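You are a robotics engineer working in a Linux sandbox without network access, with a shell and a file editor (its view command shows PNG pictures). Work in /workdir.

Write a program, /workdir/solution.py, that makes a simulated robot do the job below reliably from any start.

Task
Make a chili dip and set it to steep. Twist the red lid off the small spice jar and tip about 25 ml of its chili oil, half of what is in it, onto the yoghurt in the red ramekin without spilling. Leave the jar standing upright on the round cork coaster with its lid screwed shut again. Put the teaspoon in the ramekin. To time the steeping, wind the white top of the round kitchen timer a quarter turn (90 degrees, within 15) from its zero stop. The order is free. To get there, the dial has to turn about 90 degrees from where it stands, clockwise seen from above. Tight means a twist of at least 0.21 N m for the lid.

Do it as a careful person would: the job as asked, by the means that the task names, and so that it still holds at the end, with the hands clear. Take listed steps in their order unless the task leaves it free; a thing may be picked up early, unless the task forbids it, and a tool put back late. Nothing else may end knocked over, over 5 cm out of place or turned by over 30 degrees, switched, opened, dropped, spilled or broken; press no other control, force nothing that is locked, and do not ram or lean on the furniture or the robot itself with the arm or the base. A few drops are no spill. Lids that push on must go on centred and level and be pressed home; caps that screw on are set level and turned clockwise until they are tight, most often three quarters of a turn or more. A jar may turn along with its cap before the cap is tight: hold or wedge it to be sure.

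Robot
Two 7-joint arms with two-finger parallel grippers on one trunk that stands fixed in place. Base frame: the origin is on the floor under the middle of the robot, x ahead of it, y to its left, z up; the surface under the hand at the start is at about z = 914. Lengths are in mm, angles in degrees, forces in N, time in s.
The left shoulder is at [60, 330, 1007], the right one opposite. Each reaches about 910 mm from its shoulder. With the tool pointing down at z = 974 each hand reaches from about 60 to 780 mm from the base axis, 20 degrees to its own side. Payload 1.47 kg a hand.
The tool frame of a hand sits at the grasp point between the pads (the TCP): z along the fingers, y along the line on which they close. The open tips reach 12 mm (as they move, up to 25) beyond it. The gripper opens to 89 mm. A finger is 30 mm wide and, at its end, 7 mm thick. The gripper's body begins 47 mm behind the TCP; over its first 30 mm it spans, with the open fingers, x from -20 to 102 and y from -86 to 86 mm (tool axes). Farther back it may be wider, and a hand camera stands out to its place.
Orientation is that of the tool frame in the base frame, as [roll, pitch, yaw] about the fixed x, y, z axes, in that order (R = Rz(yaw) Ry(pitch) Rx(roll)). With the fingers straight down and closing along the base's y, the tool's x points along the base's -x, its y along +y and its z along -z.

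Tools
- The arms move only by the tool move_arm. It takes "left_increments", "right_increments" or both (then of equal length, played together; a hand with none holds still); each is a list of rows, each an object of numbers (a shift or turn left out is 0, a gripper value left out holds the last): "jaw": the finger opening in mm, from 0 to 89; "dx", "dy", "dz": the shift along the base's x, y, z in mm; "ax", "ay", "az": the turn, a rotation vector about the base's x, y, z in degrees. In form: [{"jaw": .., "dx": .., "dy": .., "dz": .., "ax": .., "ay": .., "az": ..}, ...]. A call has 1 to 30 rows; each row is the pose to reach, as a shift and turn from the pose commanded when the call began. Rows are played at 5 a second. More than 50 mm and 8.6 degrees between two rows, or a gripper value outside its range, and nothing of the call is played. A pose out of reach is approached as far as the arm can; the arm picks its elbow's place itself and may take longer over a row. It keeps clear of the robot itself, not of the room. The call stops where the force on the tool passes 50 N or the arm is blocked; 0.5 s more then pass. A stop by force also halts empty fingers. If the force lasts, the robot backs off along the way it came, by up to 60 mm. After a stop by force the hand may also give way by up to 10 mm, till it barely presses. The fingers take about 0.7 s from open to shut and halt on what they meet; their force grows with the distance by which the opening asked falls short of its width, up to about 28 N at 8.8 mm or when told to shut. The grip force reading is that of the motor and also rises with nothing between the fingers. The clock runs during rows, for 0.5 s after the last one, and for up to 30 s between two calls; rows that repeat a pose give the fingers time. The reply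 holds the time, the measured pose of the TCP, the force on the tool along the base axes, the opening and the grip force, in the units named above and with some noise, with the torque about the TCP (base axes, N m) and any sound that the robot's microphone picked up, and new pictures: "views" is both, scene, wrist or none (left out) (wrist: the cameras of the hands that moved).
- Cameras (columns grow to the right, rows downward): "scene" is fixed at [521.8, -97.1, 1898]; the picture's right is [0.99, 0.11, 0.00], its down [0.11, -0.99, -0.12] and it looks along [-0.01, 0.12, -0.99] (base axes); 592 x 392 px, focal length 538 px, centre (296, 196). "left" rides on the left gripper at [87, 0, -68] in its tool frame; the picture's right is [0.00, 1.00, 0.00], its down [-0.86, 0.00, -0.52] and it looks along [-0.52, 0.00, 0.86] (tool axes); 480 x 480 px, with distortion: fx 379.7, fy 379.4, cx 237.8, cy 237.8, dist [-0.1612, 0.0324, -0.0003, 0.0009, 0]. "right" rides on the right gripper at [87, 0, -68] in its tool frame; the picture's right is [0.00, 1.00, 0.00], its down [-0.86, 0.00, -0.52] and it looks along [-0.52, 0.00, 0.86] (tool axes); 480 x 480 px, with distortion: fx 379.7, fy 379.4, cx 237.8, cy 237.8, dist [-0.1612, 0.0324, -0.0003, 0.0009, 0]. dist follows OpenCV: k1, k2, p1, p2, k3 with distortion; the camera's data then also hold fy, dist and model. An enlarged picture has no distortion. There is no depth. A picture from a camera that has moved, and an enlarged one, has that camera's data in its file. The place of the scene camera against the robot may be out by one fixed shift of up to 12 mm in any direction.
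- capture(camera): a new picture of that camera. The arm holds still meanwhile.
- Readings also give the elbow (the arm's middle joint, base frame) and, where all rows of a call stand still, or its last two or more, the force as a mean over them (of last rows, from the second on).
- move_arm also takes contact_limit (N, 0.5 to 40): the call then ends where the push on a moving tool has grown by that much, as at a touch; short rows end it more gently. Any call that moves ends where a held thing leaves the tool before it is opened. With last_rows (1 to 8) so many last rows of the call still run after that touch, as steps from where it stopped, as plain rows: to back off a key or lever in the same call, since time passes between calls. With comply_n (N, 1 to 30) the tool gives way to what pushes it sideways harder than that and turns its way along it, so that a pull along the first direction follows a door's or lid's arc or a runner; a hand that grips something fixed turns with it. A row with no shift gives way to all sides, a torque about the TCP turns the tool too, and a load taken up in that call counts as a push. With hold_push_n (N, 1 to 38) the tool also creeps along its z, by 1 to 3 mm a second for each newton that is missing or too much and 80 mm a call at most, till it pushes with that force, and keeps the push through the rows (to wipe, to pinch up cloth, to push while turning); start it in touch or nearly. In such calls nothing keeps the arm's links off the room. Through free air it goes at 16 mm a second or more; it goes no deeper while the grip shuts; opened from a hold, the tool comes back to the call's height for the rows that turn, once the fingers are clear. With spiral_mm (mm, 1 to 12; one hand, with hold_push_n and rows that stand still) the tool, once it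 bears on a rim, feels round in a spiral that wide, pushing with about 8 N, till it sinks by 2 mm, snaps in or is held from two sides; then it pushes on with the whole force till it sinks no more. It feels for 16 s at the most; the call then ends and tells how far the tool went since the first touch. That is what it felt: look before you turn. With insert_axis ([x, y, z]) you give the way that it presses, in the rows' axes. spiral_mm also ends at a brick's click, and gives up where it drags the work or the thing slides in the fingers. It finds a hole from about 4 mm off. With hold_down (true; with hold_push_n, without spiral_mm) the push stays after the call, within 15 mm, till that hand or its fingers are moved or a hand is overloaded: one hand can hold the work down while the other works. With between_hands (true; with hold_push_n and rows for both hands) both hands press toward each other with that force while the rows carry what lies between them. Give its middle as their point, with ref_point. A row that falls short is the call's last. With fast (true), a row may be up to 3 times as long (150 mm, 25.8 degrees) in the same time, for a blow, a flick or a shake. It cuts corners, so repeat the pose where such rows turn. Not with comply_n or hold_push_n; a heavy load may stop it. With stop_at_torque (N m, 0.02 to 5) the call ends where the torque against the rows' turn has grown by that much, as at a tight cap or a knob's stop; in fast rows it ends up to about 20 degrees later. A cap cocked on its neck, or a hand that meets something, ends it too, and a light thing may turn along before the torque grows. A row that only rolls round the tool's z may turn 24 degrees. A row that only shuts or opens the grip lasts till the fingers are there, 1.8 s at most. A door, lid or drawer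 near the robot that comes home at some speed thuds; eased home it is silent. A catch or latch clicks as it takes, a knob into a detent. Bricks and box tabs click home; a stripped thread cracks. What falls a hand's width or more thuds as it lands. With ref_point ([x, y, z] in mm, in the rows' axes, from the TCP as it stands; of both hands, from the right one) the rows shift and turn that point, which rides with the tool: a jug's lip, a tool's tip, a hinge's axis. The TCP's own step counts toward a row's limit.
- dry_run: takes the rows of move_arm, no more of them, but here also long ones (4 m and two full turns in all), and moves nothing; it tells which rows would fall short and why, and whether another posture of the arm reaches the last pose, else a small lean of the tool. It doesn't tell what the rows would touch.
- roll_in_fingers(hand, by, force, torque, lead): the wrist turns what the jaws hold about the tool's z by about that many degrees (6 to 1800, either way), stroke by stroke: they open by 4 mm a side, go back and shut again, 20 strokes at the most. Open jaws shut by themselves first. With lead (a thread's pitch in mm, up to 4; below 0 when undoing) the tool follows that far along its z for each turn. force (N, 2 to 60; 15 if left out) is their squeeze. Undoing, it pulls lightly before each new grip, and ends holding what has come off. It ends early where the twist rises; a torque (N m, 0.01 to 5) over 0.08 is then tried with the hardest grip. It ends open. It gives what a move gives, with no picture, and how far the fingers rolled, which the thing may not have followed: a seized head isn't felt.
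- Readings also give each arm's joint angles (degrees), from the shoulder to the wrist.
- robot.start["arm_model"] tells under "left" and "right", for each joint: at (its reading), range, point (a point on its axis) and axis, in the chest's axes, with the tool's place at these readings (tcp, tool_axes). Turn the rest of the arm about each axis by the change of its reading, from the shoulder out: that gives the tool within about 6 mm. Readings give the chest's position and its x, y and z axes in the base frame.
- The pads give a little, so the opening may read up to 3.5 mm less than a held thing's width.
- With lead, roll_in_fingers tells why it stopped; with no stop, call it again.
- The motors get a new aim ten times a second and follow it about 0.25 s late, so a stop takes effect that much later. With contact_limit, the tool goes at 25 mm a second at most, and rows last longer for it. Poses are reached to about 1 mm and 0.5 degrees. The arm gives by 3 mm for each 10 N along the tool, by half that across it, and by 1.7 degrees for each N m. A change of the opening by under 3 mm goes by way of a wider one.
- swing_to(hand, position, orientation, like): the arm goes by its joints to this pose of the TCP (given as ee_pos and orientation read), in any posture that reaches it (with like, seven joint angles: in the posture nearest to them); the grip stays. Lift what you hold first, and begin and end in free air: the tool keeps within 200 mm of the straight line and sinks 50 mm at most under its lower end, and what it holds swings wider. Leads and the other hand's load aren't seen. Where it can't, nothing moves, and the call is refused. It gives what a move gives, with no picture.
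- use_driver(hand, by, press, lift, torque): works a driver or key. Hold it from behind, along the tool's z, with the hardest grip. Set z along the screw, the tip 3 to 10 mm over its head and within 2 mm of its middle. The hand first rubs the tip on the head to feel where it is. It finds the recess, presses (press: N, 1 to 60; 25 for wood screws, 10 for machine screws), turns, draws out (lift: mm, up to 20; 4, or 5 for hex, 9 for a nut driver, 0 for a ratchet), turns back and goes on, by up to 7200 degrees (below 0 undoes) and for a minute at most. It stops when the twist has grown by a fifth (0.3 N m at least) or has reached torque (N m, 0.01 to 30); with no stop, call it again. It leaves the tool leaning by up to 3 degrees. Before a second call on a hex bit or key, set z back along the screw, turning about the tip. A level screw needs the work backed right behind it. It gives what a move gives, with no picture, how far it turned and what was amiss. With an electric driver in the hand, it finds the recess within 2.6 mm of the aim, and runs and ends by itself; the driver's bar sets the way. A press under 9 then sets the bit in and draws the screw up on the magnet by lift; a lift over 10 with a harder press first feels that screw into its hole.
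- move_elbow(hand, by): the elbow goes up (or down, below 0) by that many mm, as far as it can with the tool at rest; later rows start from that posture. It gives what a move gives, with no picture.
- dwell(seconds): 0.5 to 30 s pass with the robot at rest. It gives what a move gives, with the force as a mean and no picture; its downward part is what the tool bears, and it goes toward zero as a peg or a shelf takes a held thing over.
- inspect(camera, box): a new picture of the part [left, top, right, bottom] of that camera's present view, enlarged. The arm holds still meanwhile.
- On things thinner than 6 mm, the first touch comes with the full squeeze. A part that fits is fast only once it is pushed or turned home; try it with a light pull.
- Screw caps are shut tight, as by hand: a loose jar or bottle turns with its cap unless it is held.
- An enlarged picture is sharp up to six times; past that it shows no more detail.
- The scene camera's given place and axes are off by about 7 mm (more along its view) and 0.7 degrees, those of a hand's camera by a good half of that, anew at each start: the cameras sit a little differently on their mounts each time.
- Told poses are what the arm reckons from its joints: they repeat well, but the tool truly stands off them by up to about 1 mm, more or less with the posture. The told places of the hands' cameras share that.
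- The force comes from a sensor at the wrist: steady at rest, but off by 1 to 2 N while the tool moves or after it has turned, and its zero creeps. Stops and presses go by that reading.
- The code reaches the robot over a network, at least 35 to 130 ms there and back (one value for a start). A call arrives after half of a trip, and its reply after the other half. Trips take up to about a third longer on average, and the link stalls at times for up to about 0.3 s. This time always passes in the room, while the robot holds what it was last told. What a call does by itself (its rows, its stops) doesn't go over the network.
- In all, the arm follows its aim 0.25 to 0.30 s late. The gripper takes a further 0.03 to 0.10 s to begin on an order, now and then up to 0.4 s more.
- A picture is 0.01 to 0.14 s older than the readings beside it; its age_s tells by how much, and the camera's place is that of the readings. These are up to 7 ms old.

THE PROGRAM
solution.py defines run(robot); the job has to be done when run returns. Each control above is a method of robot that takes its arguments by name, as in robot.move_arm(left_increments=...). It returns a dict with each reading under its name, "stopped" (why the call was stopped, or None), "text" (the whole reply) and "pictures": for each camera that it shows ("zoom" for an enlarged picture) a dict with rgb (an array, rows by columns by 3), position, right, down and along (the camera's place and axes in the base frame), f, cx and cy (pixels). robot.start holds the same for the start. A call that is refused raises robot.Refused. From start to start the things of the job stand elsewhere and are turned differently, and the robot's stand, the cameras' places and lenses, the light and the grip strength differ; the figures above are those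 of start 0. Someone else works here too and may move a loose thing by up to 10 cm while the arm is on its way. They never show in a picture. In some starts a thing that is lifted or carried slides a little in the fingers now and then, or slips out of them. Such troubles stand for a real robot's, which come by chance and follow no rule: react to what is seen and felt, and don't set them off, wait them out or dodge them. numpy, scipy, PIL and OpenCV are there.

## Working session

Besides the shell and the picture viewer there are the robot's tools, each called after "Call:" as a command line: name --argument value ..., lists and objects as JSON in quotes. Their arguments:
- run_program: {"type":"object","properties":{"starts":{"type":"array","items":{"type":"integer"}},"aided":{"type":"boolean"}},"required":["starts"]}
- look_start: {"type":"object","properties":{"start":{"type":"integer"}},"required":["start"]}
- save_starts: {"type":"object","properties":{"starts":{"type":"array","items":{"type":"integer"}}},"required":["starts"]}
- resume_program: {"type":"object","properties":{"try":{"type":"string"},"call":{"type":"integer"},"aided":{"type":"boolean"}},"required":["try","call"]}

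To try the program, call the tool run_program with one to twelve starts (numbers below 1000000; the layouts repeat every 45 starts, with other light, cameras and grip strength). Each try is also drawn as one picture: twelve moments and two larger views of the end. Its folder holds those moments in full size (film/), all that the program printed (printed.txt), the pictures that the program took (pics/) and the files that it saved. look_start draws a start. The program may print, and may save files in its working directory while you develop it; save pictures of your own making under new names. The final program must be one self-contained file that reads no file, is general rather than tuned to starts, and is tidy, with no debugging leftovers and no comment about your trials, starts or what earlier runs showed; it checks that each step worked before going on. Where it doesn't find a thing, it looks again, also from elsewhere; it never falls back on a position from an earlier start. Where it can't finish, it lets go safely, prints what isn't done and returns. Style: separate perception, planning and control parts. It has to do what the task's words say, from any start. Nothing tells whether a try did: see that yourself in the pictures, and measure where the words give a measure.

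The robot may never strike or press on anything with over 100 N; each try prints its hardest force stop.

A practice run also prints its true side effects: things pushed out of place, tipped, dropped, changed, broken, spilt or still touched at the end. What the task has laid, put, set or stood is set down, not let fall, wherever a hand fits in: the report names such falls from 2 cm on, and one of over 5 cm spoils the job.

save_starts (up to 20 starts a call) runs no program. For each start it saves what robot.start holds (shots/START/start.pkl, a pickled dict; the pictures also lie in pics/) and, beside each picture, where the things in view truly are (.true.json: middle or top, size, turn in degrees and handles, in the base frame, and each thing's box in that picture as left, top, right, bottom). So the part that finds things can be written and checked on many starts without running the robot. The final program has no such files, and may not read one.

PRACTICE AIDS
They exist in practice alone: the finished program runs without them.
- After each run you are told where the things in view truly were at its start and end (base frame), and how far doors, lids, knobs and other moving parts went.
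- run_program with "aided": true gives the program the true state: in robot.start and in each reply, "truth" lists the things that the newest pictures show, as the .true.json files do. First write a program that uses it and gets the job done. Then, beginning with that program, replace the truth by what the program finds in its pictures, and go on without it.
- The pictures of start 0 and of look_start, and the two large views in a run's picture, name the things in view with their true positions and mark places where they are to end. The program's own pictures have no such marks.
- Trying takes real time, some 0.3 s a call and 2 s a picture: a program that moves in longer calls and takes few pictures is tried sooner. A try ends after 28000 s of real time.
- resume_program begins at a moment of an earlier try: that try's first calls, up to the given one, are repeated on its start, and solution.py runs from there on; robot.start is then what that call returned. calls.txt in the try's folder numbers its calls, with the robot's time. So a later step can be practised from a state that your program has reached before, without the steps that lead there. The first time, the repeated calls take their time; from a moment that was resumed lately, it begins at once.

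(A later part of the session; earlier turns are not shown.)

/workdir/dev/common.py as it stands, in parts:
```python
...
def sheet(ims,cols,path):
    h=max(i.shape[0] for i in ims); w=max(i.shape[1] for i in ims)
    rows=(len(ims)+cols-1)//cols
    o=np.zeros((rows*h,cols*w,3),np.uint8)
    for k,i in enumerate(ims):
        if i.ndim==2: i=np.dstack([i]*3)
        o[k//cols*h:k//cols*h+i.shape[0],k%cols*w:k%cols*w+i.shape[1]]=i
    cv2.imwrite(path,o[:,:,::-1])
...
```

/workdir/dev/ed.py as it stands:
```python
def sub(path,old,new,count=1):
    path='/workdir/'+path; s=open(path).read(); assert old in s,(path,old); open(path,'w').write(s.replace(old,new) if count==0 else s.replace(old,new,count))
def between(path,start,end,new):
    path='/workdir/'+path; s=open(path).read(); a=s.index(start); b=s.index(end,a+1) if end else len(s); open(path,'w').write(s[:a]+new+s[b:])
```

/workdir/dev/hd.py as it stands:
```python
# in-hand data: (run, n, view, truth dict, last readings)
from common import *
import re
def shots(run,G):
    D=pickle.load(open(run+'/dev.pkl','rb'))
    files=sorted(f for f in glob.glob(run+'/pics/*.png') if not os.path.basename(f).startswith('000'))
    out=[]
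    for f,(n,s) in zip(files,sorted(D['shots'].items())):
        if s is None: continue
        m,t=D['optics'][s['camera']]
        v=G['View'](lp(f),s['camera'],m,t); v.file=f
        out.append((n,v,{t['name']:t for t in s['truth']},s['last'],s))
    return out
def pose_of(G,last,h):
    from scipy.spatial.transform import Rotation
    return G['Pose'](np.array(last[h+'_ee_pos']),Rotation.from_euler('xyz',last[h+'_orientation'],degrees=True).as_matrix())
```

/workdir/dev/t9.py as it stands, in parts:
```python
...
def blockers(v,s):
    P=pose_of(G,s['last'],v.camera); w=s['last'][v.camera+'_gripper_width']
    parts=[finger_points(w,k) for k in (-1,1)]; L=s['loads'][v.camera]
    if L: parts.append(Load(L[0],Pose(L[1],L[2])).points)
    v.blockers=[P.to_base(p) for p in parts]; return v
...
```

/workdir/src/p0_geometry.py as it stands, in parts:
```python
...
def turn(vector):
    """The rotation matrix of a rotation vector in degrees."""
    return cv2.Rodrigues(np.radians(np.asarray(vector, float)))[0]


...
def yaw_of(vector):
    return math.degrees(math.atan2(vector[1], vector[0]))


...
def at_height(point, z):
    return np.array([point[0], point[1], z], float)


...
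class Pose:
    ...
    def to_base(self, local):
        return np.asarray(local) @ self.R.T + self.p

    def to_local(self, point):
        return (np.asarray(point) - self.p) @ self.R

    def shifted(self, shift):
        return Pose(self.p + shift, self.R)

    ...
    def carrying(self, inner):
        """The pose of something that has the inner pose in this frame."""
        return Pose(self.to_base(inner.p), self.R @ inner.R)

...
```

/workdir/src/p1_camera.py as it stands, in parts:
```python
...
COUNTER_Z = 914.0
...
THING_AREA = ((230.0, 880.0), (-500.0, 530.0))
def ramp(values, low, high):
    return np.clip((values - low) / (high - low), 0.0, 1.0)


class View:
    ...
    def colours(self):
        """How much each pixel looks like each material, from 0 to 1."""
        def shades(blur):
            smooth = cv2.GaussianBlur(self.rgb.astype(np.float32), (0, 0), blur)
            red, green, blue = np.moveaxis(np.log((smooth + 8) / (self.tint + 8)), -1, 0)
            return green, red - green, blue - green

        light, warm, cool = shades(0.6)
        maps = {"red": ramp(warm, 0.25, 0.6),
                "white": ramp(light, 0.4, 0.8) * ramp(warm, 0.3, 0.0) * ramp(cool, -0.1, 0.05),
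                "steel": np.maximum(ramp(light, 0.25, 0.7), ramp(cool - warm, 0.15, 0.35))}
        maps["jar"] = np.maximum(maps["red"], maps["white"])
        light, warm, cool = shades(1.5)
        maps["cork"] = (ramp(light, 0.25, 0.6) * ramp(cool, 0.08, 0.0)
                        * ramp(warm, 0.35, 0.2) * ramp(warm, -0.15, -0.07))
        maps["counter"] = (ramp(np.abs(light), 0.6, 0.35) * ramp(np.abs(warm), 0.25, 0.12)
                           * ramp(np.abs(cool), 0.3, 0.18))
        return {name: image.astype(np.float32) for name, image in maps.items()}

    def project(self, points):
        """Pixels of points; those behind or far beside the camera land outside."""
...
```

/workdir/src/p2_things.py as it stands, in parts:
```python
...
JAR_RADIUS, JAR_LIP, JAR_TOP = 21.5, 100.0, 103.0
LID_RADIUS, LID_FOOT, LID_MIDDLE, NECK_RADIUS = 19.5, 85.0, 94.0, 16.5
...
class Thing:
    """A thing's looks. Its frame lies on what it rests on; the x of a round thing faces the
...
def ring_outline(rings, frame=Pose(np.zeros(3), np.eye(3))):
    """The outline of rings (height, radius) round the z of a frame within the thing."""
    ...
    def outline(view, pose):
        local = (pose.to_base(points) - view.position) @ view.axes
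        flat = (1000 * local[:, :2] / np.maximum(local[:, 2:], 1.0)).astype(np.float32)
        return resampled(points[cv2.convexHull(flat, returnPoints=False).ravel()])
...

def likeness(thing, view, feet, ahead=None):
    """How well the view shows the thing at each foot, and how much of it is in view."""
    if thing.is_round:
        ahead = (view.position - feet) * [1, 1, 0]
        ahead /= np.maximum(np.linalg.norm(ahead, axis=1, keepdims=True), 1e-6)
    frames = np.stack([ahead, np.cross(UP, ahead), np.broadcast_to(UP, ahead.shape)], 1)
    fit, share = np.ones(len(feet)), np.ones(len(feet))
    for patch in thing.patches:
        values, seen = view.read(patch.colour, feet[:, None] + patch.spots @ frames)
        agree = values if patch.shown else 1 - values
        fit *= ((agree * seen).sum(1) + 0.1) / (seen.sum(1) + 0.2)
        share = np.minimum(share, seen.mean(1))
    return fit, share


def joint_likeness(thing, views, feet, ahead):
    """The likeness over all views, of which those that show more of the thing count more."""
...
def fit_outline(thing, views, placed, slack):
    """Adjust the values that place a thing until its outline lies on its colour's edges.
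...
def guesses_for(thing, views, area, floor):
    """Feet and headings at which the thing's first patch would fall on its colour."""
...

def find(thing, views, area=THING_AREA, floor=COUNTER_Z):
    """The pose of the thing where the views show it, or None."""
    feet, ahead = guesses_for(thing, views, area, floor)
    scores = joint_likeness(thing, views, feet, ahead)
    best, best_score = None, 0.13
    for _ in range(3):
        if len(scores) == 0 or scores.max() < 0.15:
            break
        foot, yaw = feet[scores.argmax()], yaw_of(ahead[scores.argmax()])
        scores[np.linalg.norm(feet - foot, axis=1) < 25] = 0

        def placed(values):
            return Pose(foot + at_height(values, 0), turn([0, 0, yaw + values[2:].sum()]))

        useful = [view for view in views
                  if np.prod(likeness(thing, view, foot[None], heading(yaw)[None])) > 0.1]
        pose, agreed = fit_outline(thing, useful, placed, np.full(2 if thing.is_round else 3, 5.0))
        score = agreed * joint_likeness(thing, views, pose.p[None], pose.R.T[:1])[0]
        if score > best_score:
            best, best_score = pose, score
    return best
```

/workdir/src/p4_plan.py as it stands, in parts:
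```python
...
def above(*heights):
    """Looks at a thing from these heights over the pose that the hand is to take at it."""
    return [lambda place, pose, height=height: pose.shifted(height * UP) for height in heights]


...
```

View /workdir/view/a.png

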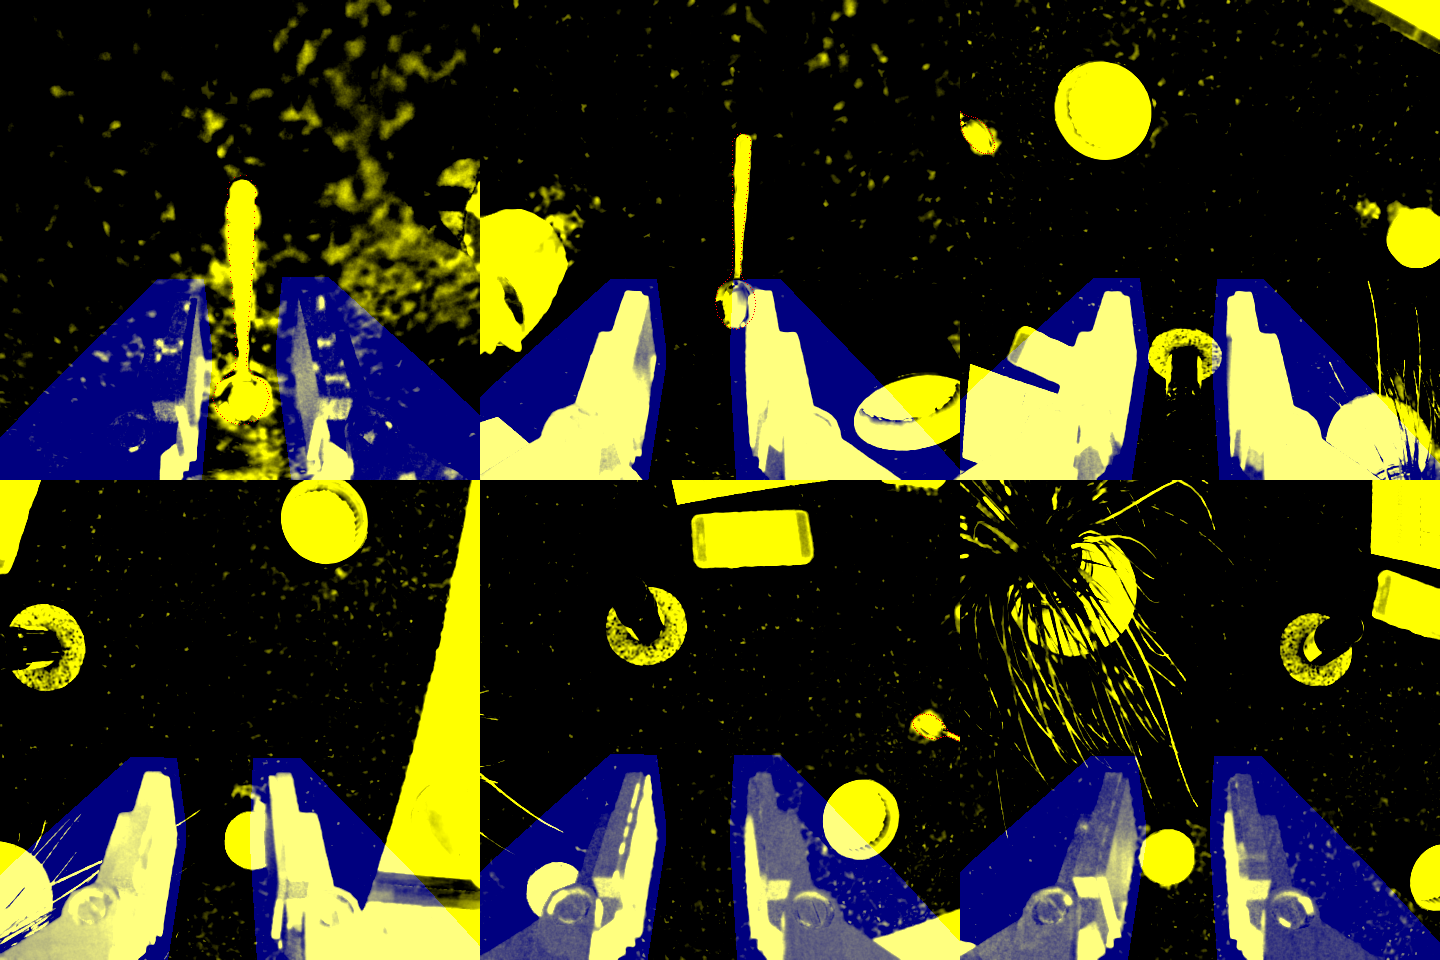

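```bash
cd /workdir/dev; python3 - <<'E'
from ed import *
sub('src/p1_camera.py','''        maps["jar"] = np.maximum(maps["red"], maps["white"])
''','''        maps["jar"] = np.maximum(maps["red"], maps["white"])
        maps["oil"] = np.maximum(ramp(light, 0.35, -0.15), ramp(warm, 0.1, 0.3))
''')
sub('src/p2_things.py','''

def likeness(thing''','''# As the camera of the hand that holds them sees them: the jar from below, the lid from above.
HELD_JAR = Thing("jar", True, (), "oil", ring_outline([(1, 19.5), (4, JAR_RADIUS), (72, JAR_RADIUS)]),
                 (12.0, 6.0, 3.0, 1.5))
HELD_LID = Thing("lid", True, (), "red",
                 ring_outline([(LID_FOOT, LID_RADIUS), (JAR_TOP - 0.5, LID_RADIUS)]),
                 (9.0, 5.0, 2.5, 1.5))


def likeness(thing''')
between('src/p2_things.py','def find(thing',None,'''def refit(thing, views, place):
    """The thing's pose fitted near a place, and the share of its outline that agrees."""
    def placed(values):
        return Pose(place.p + at_height(values, 0), turn([0, 0, values[2:].sum()]) @ place.R)
    return fit_outline(thing, views, placed, np.full(2 if thing.is_round else 3, 5.0))


def refit_held(thing, view, tool, held):
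    """The pose in the tool frame of a thing that may have slid along the pads, or None."""
    pose, agreed = fit_outline(thing, [view], lambda values: tool.carrying(held.shifted(values)),
                               np.array([8.0, 1.0, 8.0]))
    return Pose(tool.to_local(pose.p) * [1, 0, 1], held.R) if agreed > 0.4 else None


def find(thing, views, area=THING_AREA, floor=COUNTER_Z):
    """The pose of the thing where the views show it, or None."""
    feet, ahead = guesses_for(thing, views, area, floor)
    scores = joint_likeness(thing, views, feet, ahead)
    best, best_score = None, 0.13
    for _ in range(3):
        if len(scores) == 0 or scores.max() < 0.15:
            break
        foot, direction = feet[scores.argmax()], ahead[scores.argmax()]
        scores[np.linalg.norm(feet - foot, axis=1) < 25] = 0
        useful = [view for view in views
                  if np.prod(likeness(thing, view, foot[None], direction[None])) > 0.1]
        pose, agreed = refit(thing, useful, Pose(foot, turn([0, 0, yaw_of(direction)])))
        score = agreed * joint_likeness(thing, views, pose.p[None], pose.R.T[:1])[0]
        if score > best_score:
            best, best_score = pose, score
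    return best
''')
E
cat > t10.py <<'E'
from t9 import *
import sys
np.set_printoptions(precision=1,suppress=True)
rng=np.random.default_rng(0); ims=[]; E={'jar':[], 'lid':[]}
for run in sorted(glob.glob('/workdir/runs/'+sys.argv[1]+'*')):
  row=[]
  for n,v,T,last,s in shots(run,G):
    L=s['loads'][v.camera]
    if not L or s['name']!='capture': continue
    P=pose_of(G,last,v.camera)
    if v.camera=='right' and 'jar' in L[0] and abs(P.R[2,2])<0.1: th,name,mid=HELD_JAR,'spice jar',50
    elif L[0]=='lid': th,name,mid=HELD_LID,'lid',94
    else: continue
    s['loads'][v.camera]=None; blockers(v,s)
    held=Pose(L[1],L[2]); tr=P.to_local(np.array(T[name]['centre']))
    for k in range(3):
        h=held.shifted(np.array([rng.uniform(-7,7),0,rng.uniform(-7,7)])*(k>0))
        pose,ag=fit_outline(th,[v],lambda x:P.carrying(h.shifted(x)),np.array([8.,1,8]))
        e=P.to_local(pose.to_base([0,0,mid]))-tr; E[th.name].append(np.r_[e,ag])
        if k==0:
            row.append(f"{th.name} {e} {ag:.2f}")
            m=v.rgb.copy()
            for q in v.project(pose.to_base(th.outline(v,pose))): cv2.circle(m,tuple(int(a) for a in q),1,(0,255,0))
            ims.append(np.hstack([m[150:450,110:370],np.dstack([v.colours[th.colour][150:450,110:370]*255]*3).astype(np.uint8)]))
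            e0=e
        elif np.linalg.norm(e-e0)>1.5: row.append(f"DIVERGED {e} {ag:.2f}")
  print(run.split('/')[-1],' | '.join(row))
for k,v in E.items(): print(k,np.median(v,0),np.std(v,0))
sheet(ims[:12],3,'/workdir/view/a.png')
E
python3 t10.py 018
```

```text
018_start1 jar [-0.8  0.7  0.7] 0.47 | lid [ 3.4  0.2 -0.4] 0.67 | jar [-1.   0.1  0.8] 0.47 | lid [ 3.9  0.3 -0.8] 0.67 | DIVERGED [-7.3  0.2 -4.2] 0.00 | DIVERGED [-3.8  0.7  4.9] 0.63
018_start10 
018_start11 jar [-1.4 -0.1  0.1] 0.53 | lid [ 2.8  0.4 -0.4] 0.70 | jar [-0.6  0.3  0.7] 0.50 | lid [1.2 0.2 0. ] 0.73
018_start12 jar [-1.1  0.2  1.9] 0.53 | lid [-0.8 -1.3  2.7] 0.77 | DIVERGED [-3.8 -1.   5. ] 0.73 | DIVERGED [-4.8 -1.1 -6.8] 0.00 | jar [-0.8 -0.4  1.5] 0.56 | lid [ 0.4 -0.5  2.5] 0.70
018_start13 jar [-1.3  0.3  1.2] 0.48 | lid [-3.4 -0.   3.5] 0.60 | DIVERGED [ 5.2  0.  -2.7] 0.63 | jar [-1.2  0.4  0.9] 0.58 | lid [-3.2  0.   4. ] 0.60 | DIVERGED [ 5.4  0.  -2.2] 0.63
018_start14 
018_start20 jar [-1.9  1.   1. ] 0.41 | lid [ 5.4 -0.3 -2.3] 0.60 | DIVERGED [-3.  -0.2  3.3] 0.60 | jar [-1.9  0.8  2.1] 0.42 | lid [-1.7  0.2  3.3] 0.60 | DIVERGED [ 5.4  0.  -1.6] 0.60
018_start3 jar [-1.7  1.   2.4] 0.41 | lid [ 2.7  0.2 -0.5] 0.60 | jar [-1.9  0.8  2.4] 0.42 | lid [-4.3  1.2  4.8] 0.63
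018_start43 jar [-4.4 -0.4  5. ] 0.47 | lid [-3.  -0.3  3.5] 0.70 | jar [-3.3 -0.4  4.5] 0.53 | lid [-3.  -0.7  3.3] 0.63
018_start5 jar [-2.1  0.4  2.1] 0.45 | lid [ 5.   0.2 -1.2] 0.63 | jar [-2.5  0.7  2.3] 0.61 | lid [ 5.8  0.6 -1.7] 0.63
018_start6 jar [-0.9  1.1  0.7] 0.51 | lid [ 8.5 -0.5 -3.6] 0.57 | DIVERGED [-3.7  0.2  4.4] 0.63 | jar [-1.2  0.8  0.9] 0.50 | lid [-3.7  1.3  4.2] 0.70
018_start7 jar [-1.9 -0.5  4.3] 0.44 | lid [ 4.1 -0.1 -1.8] 0.60 | jar [-1.9 -0.7  3.3] 0.51 | lid [-3.9  0.6  4.1] 0.67
jar [-1.5  0.3  1.7  0.5] [0.9 0.6 1.3 0.1]
lid [0.3 0.2 0.1 0.6] [4.1 0.6 2.9 0.1]
```

View /workdir/view/a.png

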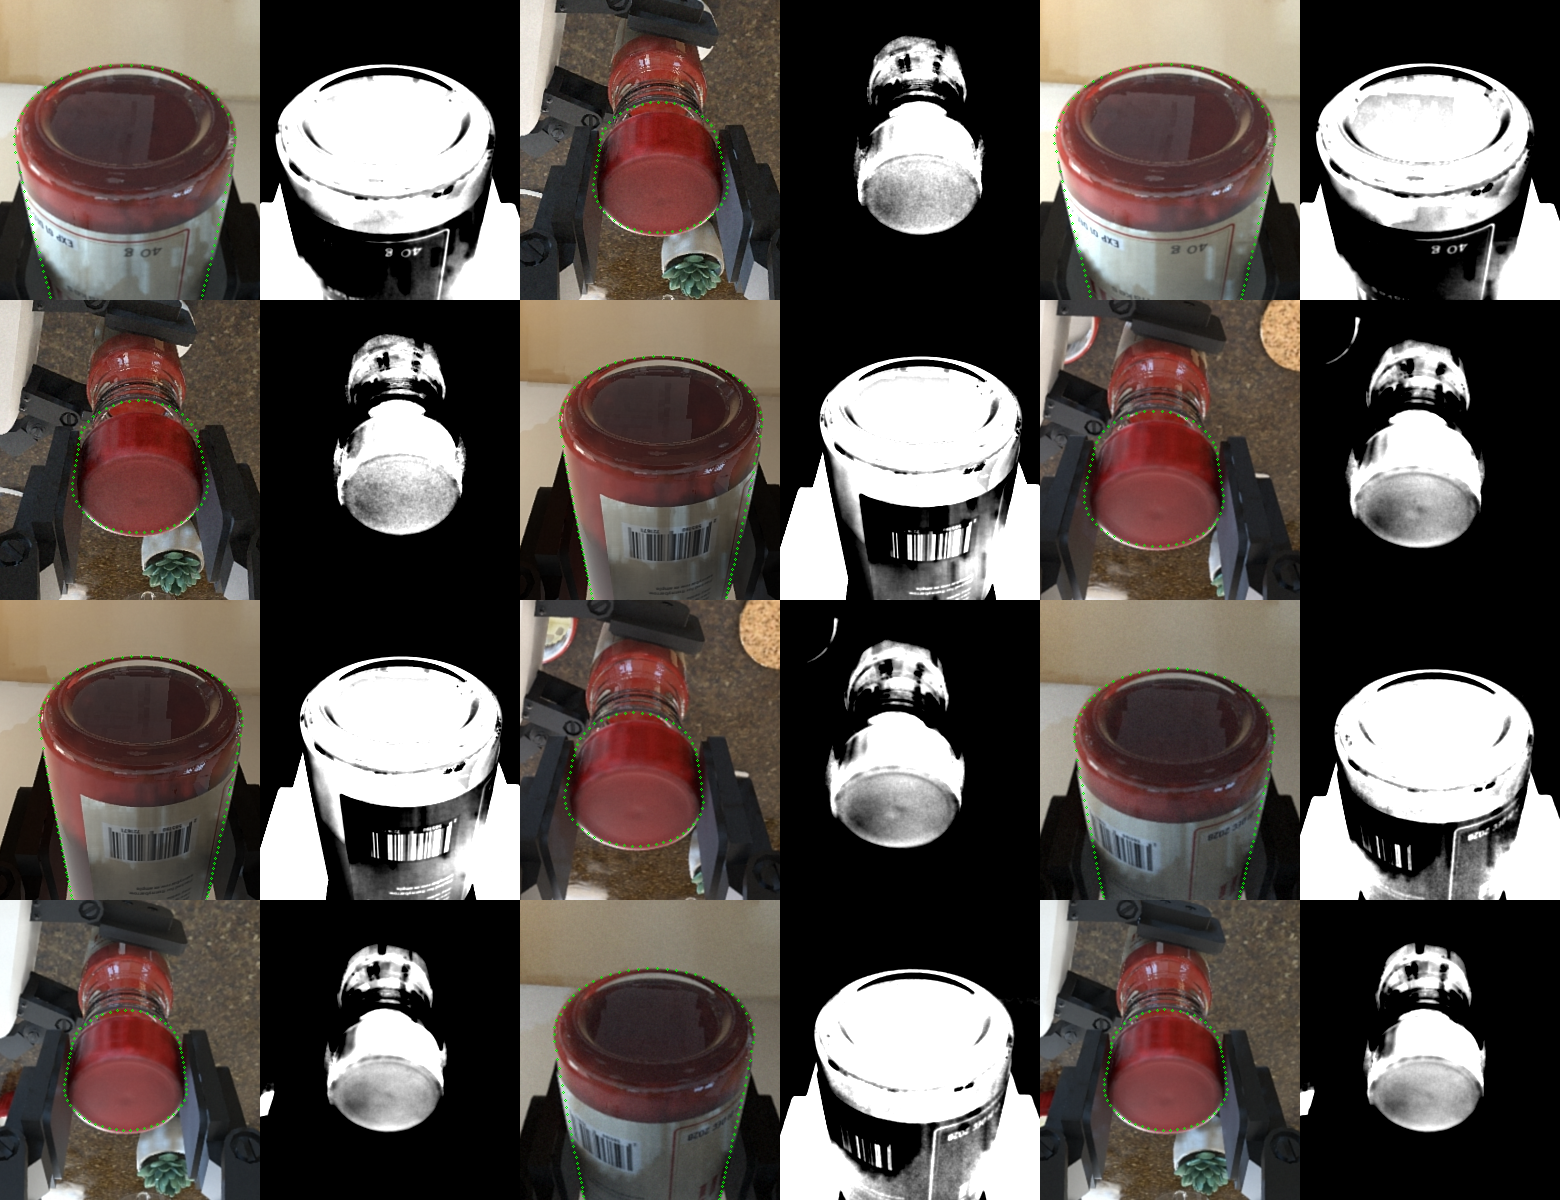

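```bash
cd /workdir/dev; cat > t11.py <<'E'
from t9 import *
np.set_printoptions(precision=1,suppress=True)
data=[]
for run in sorted(glob.glob('/workdir/runs/018*')):
  for n,v,T,last,s in shots(run,G):
    L=s['loads'][v.camera]
    if not L or s['name']!='capture': continue
    P=pose_of(G,last,v.camera)
    if v.camera=='right' and 'jar' in L[0] and abs(P.R[2,2])<0.1:
        s['loads'][v.camera]=None; blockers(v,s); data.append((v,P,Pose(L[1],L[2]),P.to_local(np.array(T['spice jar']['centre']))))
for R in (21.5,21.2,21.0):
  for c in (3,4,5,6):
   for re in [(12.,6,3,1.5),(12.,6,3,1.5,0.8)]:
    rings=[(c-c*math.cos(a),R-c+c*math.sin(a)) for a in np.radians([0,22,45,67,90])]+[(72,R)]
    th=Thing('jar',True,(),'oil',ring_outline(rings),re); E=[]
    for v,P,h,tr in data:
        pose,ag=fit_outline(th,[v],lambda x:P.carrying(h.shifted(x)),np.array([8.,1,8])); E.append(np.r_[P.to_local(pose.to_base([0,0,50]))-tr,ag*100])
    E=np.array(E); print(R,c,len(re),E.mean(0),E.std(0),np.abs(E[:,:3]).max(0),'diff',np.abs(E[::2]-E[1::2])[:,:3].max(0),E[:,3].min().round())
E
python3 t11.py; grep -h -A1 "shut_on(.*dial" ../runs/01[678]*/log.txt | grep -o " w[0-9.]*" | tr '\n' ' '; grep -h -A1 "shut_on(right, 43" ../runs/01[678]*/log.txt | grep -o " w[0-9.]*" | tr '\n' ' '
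```

```text
21.5 3 4 [-3.   0.3  2.4 50.4] [0.8 0.5 1.4 6.2] [5.5 1.1 5.5] diff [1.2 0.7 1.3] 41.0
21.5 3 5 [-2.8  0.3  2.5 63.6] [ 0.8  0.5  1.2 10.3] [5.4 1.1 5.5] diff [1.4 0.7 1.1] 34.0
21.5 4 4 [-2.3  0.3  2.1 50.4] [0.8 0.5 1.3 6.8] [4.6 1.1 5.1] diff [0.8 0.7 0.9] 39.0
21.5 4 5 [-2.1  0.3  2.1 67.3] [ 0.8  0.5  1.3 10.9] [4.5 1.1 4.9] diff [1.  0.7 1.1] 36.0
21.5 5 4 [-1.7  0.3  1.9 47.8] [1.1 0.6 1.5 5. ] [5.4 1.1 5.5] diff [1.7 0.7 1. ] 38.0
21.5 5 5 [-1.6  0.3  1.8 73.5] [ 1.2  0.6  1.4 12.7] [5.8 1.1 5.8] diff [2.6 0.7 1.3] 36.0
21.5 6 4 [-1.   0.3  1.4 48.5] [1.  0.5 1.5 4.5] [3.9 1.  4.7] diff [1.  0.7 1. ] 41.0
21.5 6 5 [-0.8  0.3  1.2 77.2] [ 0.9  0.5  1.4 14.8] [3.3 1.  4.4] diff [0.9 0.7 0.8] 35.0
21.2 3 4 [-2.4  0.3  1.6 49.6] [0.8 0.5 1.4 5.9] [4.7 1.1 4.8] diff [0.9 0.7 1.2] 40.0
21.2 3 5 [-2.2  0.3  1.6 63.4] [0.8 0.5 1.3 8.4] [4.6 1.  4.7] diff [1.  0.7 1.1] 43.0
21.2 4 4 [-1.7  0.3  1.3 49.3] [0.9 0.6 1.4 5.7] [4.4 1.1 4.7] diff [1.1 0.7 1.3] 38.0
21.2 4 5 [-1.5  0.3  1.2 68.3] [ 0.9  0.5  1.3 11.6] [4.2 1.  4.5] diff [1.2 0.7 0.9] 36.0
21.2 5 4 [-1.1  0.2  0.9 49.3] [1.  0.6 1.6 4.7] [3.7 1.  4.4] diff [0.7 0.7 0.8] 42.0
21.2 5 5 [-0.9  0.3  0.8 73.5] [ 0.9  0.6  1.5 13.4] [3.3 1.  4.2] diff [0.6 0.7 1. ] 40.0
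21.2 6 4 [-0.4  0.3  0.6 48.9] [1.  0.6 1.6 4.5] [3.4 1.1 4.1] diff [0.7 0.7 1.1] 39.0
21.2 6 5 [-0.2  0.3  0.4 76.1] [ 1.   0.6  1.6 15.3] [3.  1.1 3.8] diff [0.8 0.7 1.1] 37.0
21.0 3 4 [-2.   0.3  1.  51.2] [0.9 0.6 1.5 5.8] [4.6 1.  4.4] diff [1.1 0.7 1.3] 43.0
21.0 3 5 [-1.8  0.3  1.  63.9] [ 0.9  0.5  1.4 10.3] [4.5 1.  4.3] diff [1.1 0.7 1.2] 36.0
21.0 4 4 [-1.4  0.3  0.8 48.9] [1.  0.6 1.6 5.7] [4.  1.  4.2] diff [0.7 0.7 1.6] 38.0
21.0 4 5 [-1.2  0.3  0.7 69.3] [ 1.   0.6  1.5 11.7] [3.7 1.  4. ] diff [0.8 0.7 1.6] 40.0
21.0 5 4 [-0.7  0.2  0.5 49.6] [1.1 0.6 1.6 4.9] [3.9 1.  4.2] diff [0.9 0.7 1.2] 41.0
21.0 5 5 [-0.5  0.3  0.3 75. ] [ 1.1  0.6  1.6 13. ] [3.6 1.1 4. ] diff [0.8 0.7 1.1] 40.0
21.0 6 4 [-0.   0.3  0.1 48.1] [1.1 0.6 1.6 5.1] [2.9 1.1 3.6] diff [0.7 0.7 1. ] 41.0
21.0 6 5 [ 0.1  0.3 -0.2 76.8] [ 1.   0.6  1.7 14.2] [2.4 1.1 3.3] diff [0.7 0.7 0.9] 43.0
 w61.6  w61.9  w61.6  w62.0  w62.1  w41.2  w42.0  w42.4  w41.1  w41.3  w42.2  w42.0  w42.0  w42.5  w41.0  w42.3  w41.7  w41.7  w42.0  w42.4  w42.0 
```

```bash
cd /workdir && wc -l src/*.py dev/*.py && cat dev/build.sh && cat src/p0_geometry.py src/p1_camera.py
```

```text
   127 src/p0_geometry.py
   183 src/p1_camera.py
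   252 src/p2_things.py
    77 src/p3_measure.py
   246 src/p4_plan.py
   172 src/p5_control.py
   442 src/p6_task.py
    22 dev/a1.py
    29 dev/a2.py
    36 dev/common.py
    39 dev/ctl0.py
    23 dev/e1.py
    23 dev/e2.py
    13 dev/e3.py
    17 dev/e4.py
    20 dev/e5.py
    16 dev/e6.py
    22 dev/e7.py
    12 dev/e8.py
     4 dev/ed.py
    16 dev/hd.py
    95 dev/lib0.py
    82 dev/log.py
    11 dev/pk.py
    11 dev/sh.py
    14 dev/sl.py
    23 dev/sm.py
    16 dev/t1.py
    29 dev/t10.py
    18 dev/t11.py
    22 dev/t2.py
    19 dev/t3.py
    25 dev/t4.py
    17 dev/t5.py
    16 dev/t6.py
    13 dev/t7.py
    23 dev/t8.py
    24 dev/t9.py
     7 dev/vol.py
  2256 total
#!/bin/bash
cd /workdir; cat src/p*.py > solution.py; [ "$1" = final ] || cat dev/log.py "$@" >> solution.py; python3 -c "import solution"
"""Make a chili dip and set it to steep.

The left hand lifts the jar by its lid and the right hand takes it round the body. The
left hand unscrews the lid, the right hand pours, the left hand screws the lid on again
and stands the jar on the coaster. The spoon follows, and the timer comes last because
it runs down. Lengths are in mm, angles in degrees, forces in N.
"""
import functools
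import itertools
import math
from dataclasses import dataclass, field

import cv2
import numpy as np
from scipy import ndimage
from scipy.optimize import least_squares
from scipy.spatial.transform import Rotation

# ======================================================================================
# Geometry
# ======================================================================================

UP = np.array([0.0, 0.0, 1.0])
FINGERS_DOWN = np.diag([-1.0, 1.0, -1.0])
SIDES = {"left": 1, "right": -1}


def turn(vector):
    """The rotation matrix of a rotation vector in degrees."""
    return cv2.Rodrigues(np.radians(np.asarray(vector, float)))[0]


def turn_of(matrix):
    """The rotation vector, in degrees, of a rotation matrix."""
    return Rotation.from_matrix(matrix).as_rotvec(degrees=True)


def unit(vector):
    return np.asarray(vector, float) / np.linalg.norm(vector)


def heading(yaw):
    return np.array([math.cos(math.radians(yaw)), math.sin(math.radians(yaw)), 0.0])


def yaw_of(vector):
    return math.degrees(math.atan2(vector[1], vector[0]))


def wrap(angle):
    return (angle + 180.0) % 360.0 - 180.0


def angle_between(a, b):
    return math.degrees(math.acos(np.clip(unit(a) @ unit(b), -1.0, 1.0)))


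def turn_between(a, b):
    """The shortest rotation vector that takes direction a to direction b."""
    axis = np.cross(a, b)
    return axis / max(np.linalg.norm(axis), 1e-12) * angle_between(a, b)


def level_distance(a, b):
    return math.hypot(a[0] - b[0], a[1] - b[1])


def at_height(point, z):
    return np.array([point[0], point[1], z], float)


def tool_axes(yaw, lean=0.0):
    """Fingers down with the camera facing yaw; lean swings the fingers toward yaw."""
    return turn([0, 0, yaw]) @ turn([0, -lean, 0]) @ FINGERS_DOWN


@dataclass
class Pose:
    p: np.ndarray
    R: np.ndarray

    def to_base(self, local):
        return np.asarray(local) @ self.R.T + self.p

    def to_local(self, point):
        return (np.asarray(point) - self.p) @ self.R

    def shifted(self, shift):
        return Pose(self.p + shift, self.R)

    def advanced(self, distance):
        return self.shifted(self.R[:, 2] * distance)

    def rolled(self, angle):
        return Pose(self.p, self.R @ turn([0, 0, angle]))

    def swung(self, rotation):
        return Pose(self.p, turn(rotation) @ self.R)

    def carrying(self, inner):
        """The pose of something that has the inner pose in this frame."""
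        return Pose(self.to_base(inner.p), self.R @ inner.R)

    def seeing(self, outer):
        """The pose, in this frame, of something that has the outer pose."""
        return Pose(self.to_local(outer.p), self.R.T @ outer.R)

    def yaw_and_swing(self):
        """The axes as a swing of the fingers from straight down, followed by a yaw."""
        swing = turn_between(-UP, self.R[:, 2])
        yaw = yaw_of(-(turn(-swing) @ self.R)[:, 0])
        return yaw, turn([0, 0, -yaw]) @ swing

    @staticmethod
    def placing(local, point, axes):
        """The pose with these axes that brings a point of the tool to a place."""
        return Pose(np.asarray(point, float) - axes @ local, axes)


def blend(a, b, step, angle_step):
    """Evenly spaced poses after a, up to and with b."""
    rotation = turn_of(b.R @ a.R.T)
    count = max(1, math.ceil(max(np.linalg.norm(b.p - a.p) / step,
                                 np.linalg.norm(rotation) / angle_step)))
    return [Pose(a.p + (b.p - a.p) * k / count, turn(rotation * k / count) @ a.R)
            for k in range(1, count + 1)]


# ======================================================================================
# Perception: cameras
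# ======================================================================================

COUNTER_Z = 914.0
WORK_AREA = ((180.0, 940.0), (-560.0, 560.0))
THING_AREA = ((230.0, 880.0), (-500.0, 530.0))


def ramp(values, low, high):
    return np.clip((values - low) / (high - low), 0.0, 1.0)


class View:
    """A picture from a hand's camera. The mount is the camera's measured error: a shift and
    a rotation vector along its own axes. The tint is the counter's colour in that camera.
    Each blocker holds the corners of something in the way: a finger or what it holds."""

    def __init__(self, picture, camera, mount=None, tint=None, blockers=()):
        self.picture, self.camera, self.rgb = picture, camera, picture["rgb"]
        self.tint, self.blockers = tint, blockers
        told = np.column_stack([picture["right"], picture["down"], picture["along"]])
        mount = np.zeros(6) if mount is None else mount
        self.position = np.asarray(picture["position"], float) + told @ mount[:3]
        self.axes = told @ turn(mount[3:])
        self.focal = np.array([picture["f"], picture.get("fy", picture["f"])], float)
        self.centre = np.array([picture["cx"], picture["cy"]], float)
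        self.lens = np.asarray(picture.get("dist", np.zeros(5)), float)
        self.size = np.array(self.rgb.shape[1::-1])

    def calibrated(self, mount, tint=None):
        return View(self.picture, self.camera, mount, tint, self.blockers)

    def blocked(self):
        mask = np.zeros(self.rgb.shape[:2], np.uint8)
        for corners in self.blockers:
            cv2.fillConvexPoly(mask, cv2.convexHull(self.project(corners).astype(np.int32)), 255)
        return cv2.dilate(mask, np.ones((21, 21), np.uint8))

    def colours(self):
        """How much each pixel looks like each material, from 0 to 1."""
        def shades(blur):
            smooth = cv2.GaussianBlur(self.rgb.astype(np.float32), (0, 0), blur)
            red, green, blue = np.moveaxis(np.log((smooth + 8) / (self.tint + 8)), -1, 0)
            return green, red - green, blue - green

        light, warm, cool = shades(0.6)
        maps = {"red": ramp(warm, 0.25, 0.6),
                "white": ramp(light, 0.4, 0.8) * ramp(warm, 0.3, 0.0) * ramp(cool, -0.1, 0.05),
                "steel": np.maximum(ramp(light, 0.25, 0.7), ramp(cool - warm, 0.15, 0.35))}
        maps["jar"] = np.maximum(maps["red"], maps["white"])
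        maps["oil"] = np.maximum(ramp(light, 0.35, -0.15), ramp(warm, 0.1, 0.3))
        light, warm, cool = shades(1.5)
        maps["cork"] = (ramp(light, 0.25, 0.6) * ramp(cool, 0.08, 0.0)
                        * ramp(warm, 0.35, 0.2) * ramp(warm, -0.15, -0.07))
        maps["counter"] = (ramp(np.abs(light), 0.6, 0.35) * ramp(np.abs(warm), 0.25, 0.12)
                           * ramp(np.abs(cool), 0.3, 0.18))
        return {name: image.astype(np.float32) for name, image in maps.items()}

    def project(self, points):
        """Pixels of points; those behind or far beside the camera land outside."""
        local = (np.asarray(points, float) - self.position) @ self.axes
        depth = np.maximum(local[..., 2], 1.0)
        x = np.clip(local[..., 0] / depth, -1.3, 1.3)
        y = np.clip(local[..., 1] / depth, -1.3, 1.3)
        k1, k2, p1, p2, k3 = self.lens
        r2 = x * x + y * y
        radial = 1 + r2 * (k1 + r2 * (k2 + r2 * k3))
        pixels = np.stack([x * radial + 2 * p1 * x * y + p2 * (r2 + 2 * x * x),
                           y * radial + 2 * p2 * x * y + p1 * (r2 + 2 * y * y)], -1)
        return np.where(local[..., 2:] > 1.0, pixels * self.focal + self.centre, -1e3)

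    def local_rays(self, pixels):
        pixels = np.asarray(pixels, float)
        flat = ((pixels - self.centre) / self.focal).reshape(-1, 1, 2)
        ideal = cv2.undistortPoints(flat, np.eye(3), self.lens).reshape(pixels.shape)
        return np.concatenate([ideal, np.ones(pixels.shape[:-1] + (1,))], -1)

    def on_level(self, pixels, z):
        """Where the rays through these pixels meet the level plane at height z."""
        rays = self.local_rays(pixels) @ self.axes.T
        return self.position + rays * (z - self.position[2]) / np.minimum(rays[..., 2:], -1e-3)

    def mm_per_pixel(self, point):
        return np.linalg.norm(np.asarray(point) - self.position) / self.focal[0]

    def inside(self, pixels, margin=1.0):
        return np.all((pixels >= margin) & (pixels <= self.size - 1 - margin), axis=-1)

    def clear(self, pixels):
        """Whether pixels are in the picture with nothing of the hand's in the way."""
        return self.inside(pixels) & (sample(self.blocked, pixels) == 0)

    def read(self, colour, points):
        """A colour map's values at these points, and which of the points are in view."""
        pixels = self.project(points)
        return sample(self.colours[colour], pixels), self.clear(pixels)


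def sample(image, pixels):
    grid = np.asarray(pixels, np.float32).reshape(-1, pixels.shape[-2], 2)
    values = cv2.remap(image, grid, None, cv2.INTER_LINEAR, borderMode=cv2.BORDER_REPLICATE)
    return values.reshape(pixels.shape[:-1] + image.shape[2:])


def level_grid(area, z, cell):
    """Points of a level plane; the first index runs along x and the second along y."""
    x, y = np.meshgrid(np.arange(*area[0], cell), np.arange(*area[1], cell), indexing="ij")
    return np.stack([x, y, np.full_like(x, z)], -1)


def counter_tint(views):
    """The usual colour of the counter in these views of one camera."""
    grid = level_grid(THING_AREA, COUNTER_Z, 8.0)
    projected = [(view, view.project(grid)) for view in views]
    return np.median(np.concatenate([sample(view.rgb, pixels)[view.clear(pixels)]
                                     for view, pixels in projected]), 0).astype(np.float32)


def counter_texture(view, grid):
    """The fine pattern of the picture laid onto the counter's plane, and where it is sharp."""
    pixels = view.project(grid)
    grey = np.log(view.rgb.astype(np.float32).mean(2) + 20)
    flat = sample(grey, pixels)
    pattern = cv2.GaussianBlur(flat, (0, 0), 0.8) - cv2.GaussianBlur(flat, (0, 0), 3.0)
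    sight = view.position - grid
    steep = sight[..., 2] > 0.5 * np.linalg.norm(sight, axis=-1)
    return pattern, view.clear(pixels) & steep


def parabola_peak(before, at, after):
    return 0.5 * (before - after) / np.minimum(before - 2 * at + after, -1e-9)


def match_counter(views, cell=1.25, half=14, reach=13, spacing=30):
    """Spots of the counter seen in two views: (view, view, pixels, pixels) for each pair."""
    grid = level_grid(WORK_AREA, COUNTER_Z, cell)
    textures = [counter_texture(view, grid) for view in views]
    wide = half + reach
    kernel = np.ones((2 * wide + 1,) * 2, np.uint8)
    usable = [cv2.erode(seen.astype(np.uint8), kernel, borderValue=0) for _, seen in textures]
    pairs = []
    for a, b in itertools.combinations(range(len(views)), 2):
        first, second = [], []
        for i, j in np.argwhere((usable[a] & usable[b])[::spacing, ::spacing]) * spacing:
            score = cv2.matchTemplate(
                textures[b][0][i - wide:i + wide + 1, j - wide:j + wide + 1],
                textures[a][0][i - half:i + half + 1, j - half:j + half + 1],
                cv2.TM_CCOEFF_NORMED)
            u, v = np.unravel_index(score.argmax(), score.shape)
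            if score[u, v] > 0.5 and 0 < u < 2 * reach and 0 < v < 2 * reach:
                shift = np.array([u - reach + parabola_peak(*score[u - 1:u + 2, v]),
                                  v - reach + parabola_peak(*score[u, v - 1:v + 2]), 0.0])
                first.append(grid[i, j])
                second.append(grid[i, j] + shift * cell)
        if len(first) >= 5:
            pairs.append((a, b, views[a].project(first), views[b].project(second)))
    return pairs


def calibrate_mounts(views):
    """The mount errors of both hand cameras that make their views of the counter agree."""
    pairs = match_counter(views)
    prior = np.tile([4.0, 4.0, 4.0, 0.5, 0.5, 0.5], 2)

    def mounts_of(values):
        return {"left": values[:6], "right": values[6:]}

    def disagreement(values):
        mounts = mounts_of(values)
        placed = [view.calibrated(mounts[view.camera]) for view in views]
        gaps = [(placed[a].on_level(first, COUNTER_Z) - placed[b].on_level(second, COUNTER_Z))
                [:, :2].ravel() for a, b, first, second in pairs]
        return np.concatenate(gaps + [values / prior])

    values = np.zeros(12)
    for scale in (4.0, 0.7):
        values = least_squares(disagreement, values, loss="cauchy", f_scale=scale).x
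    return mounts_of(values)
```

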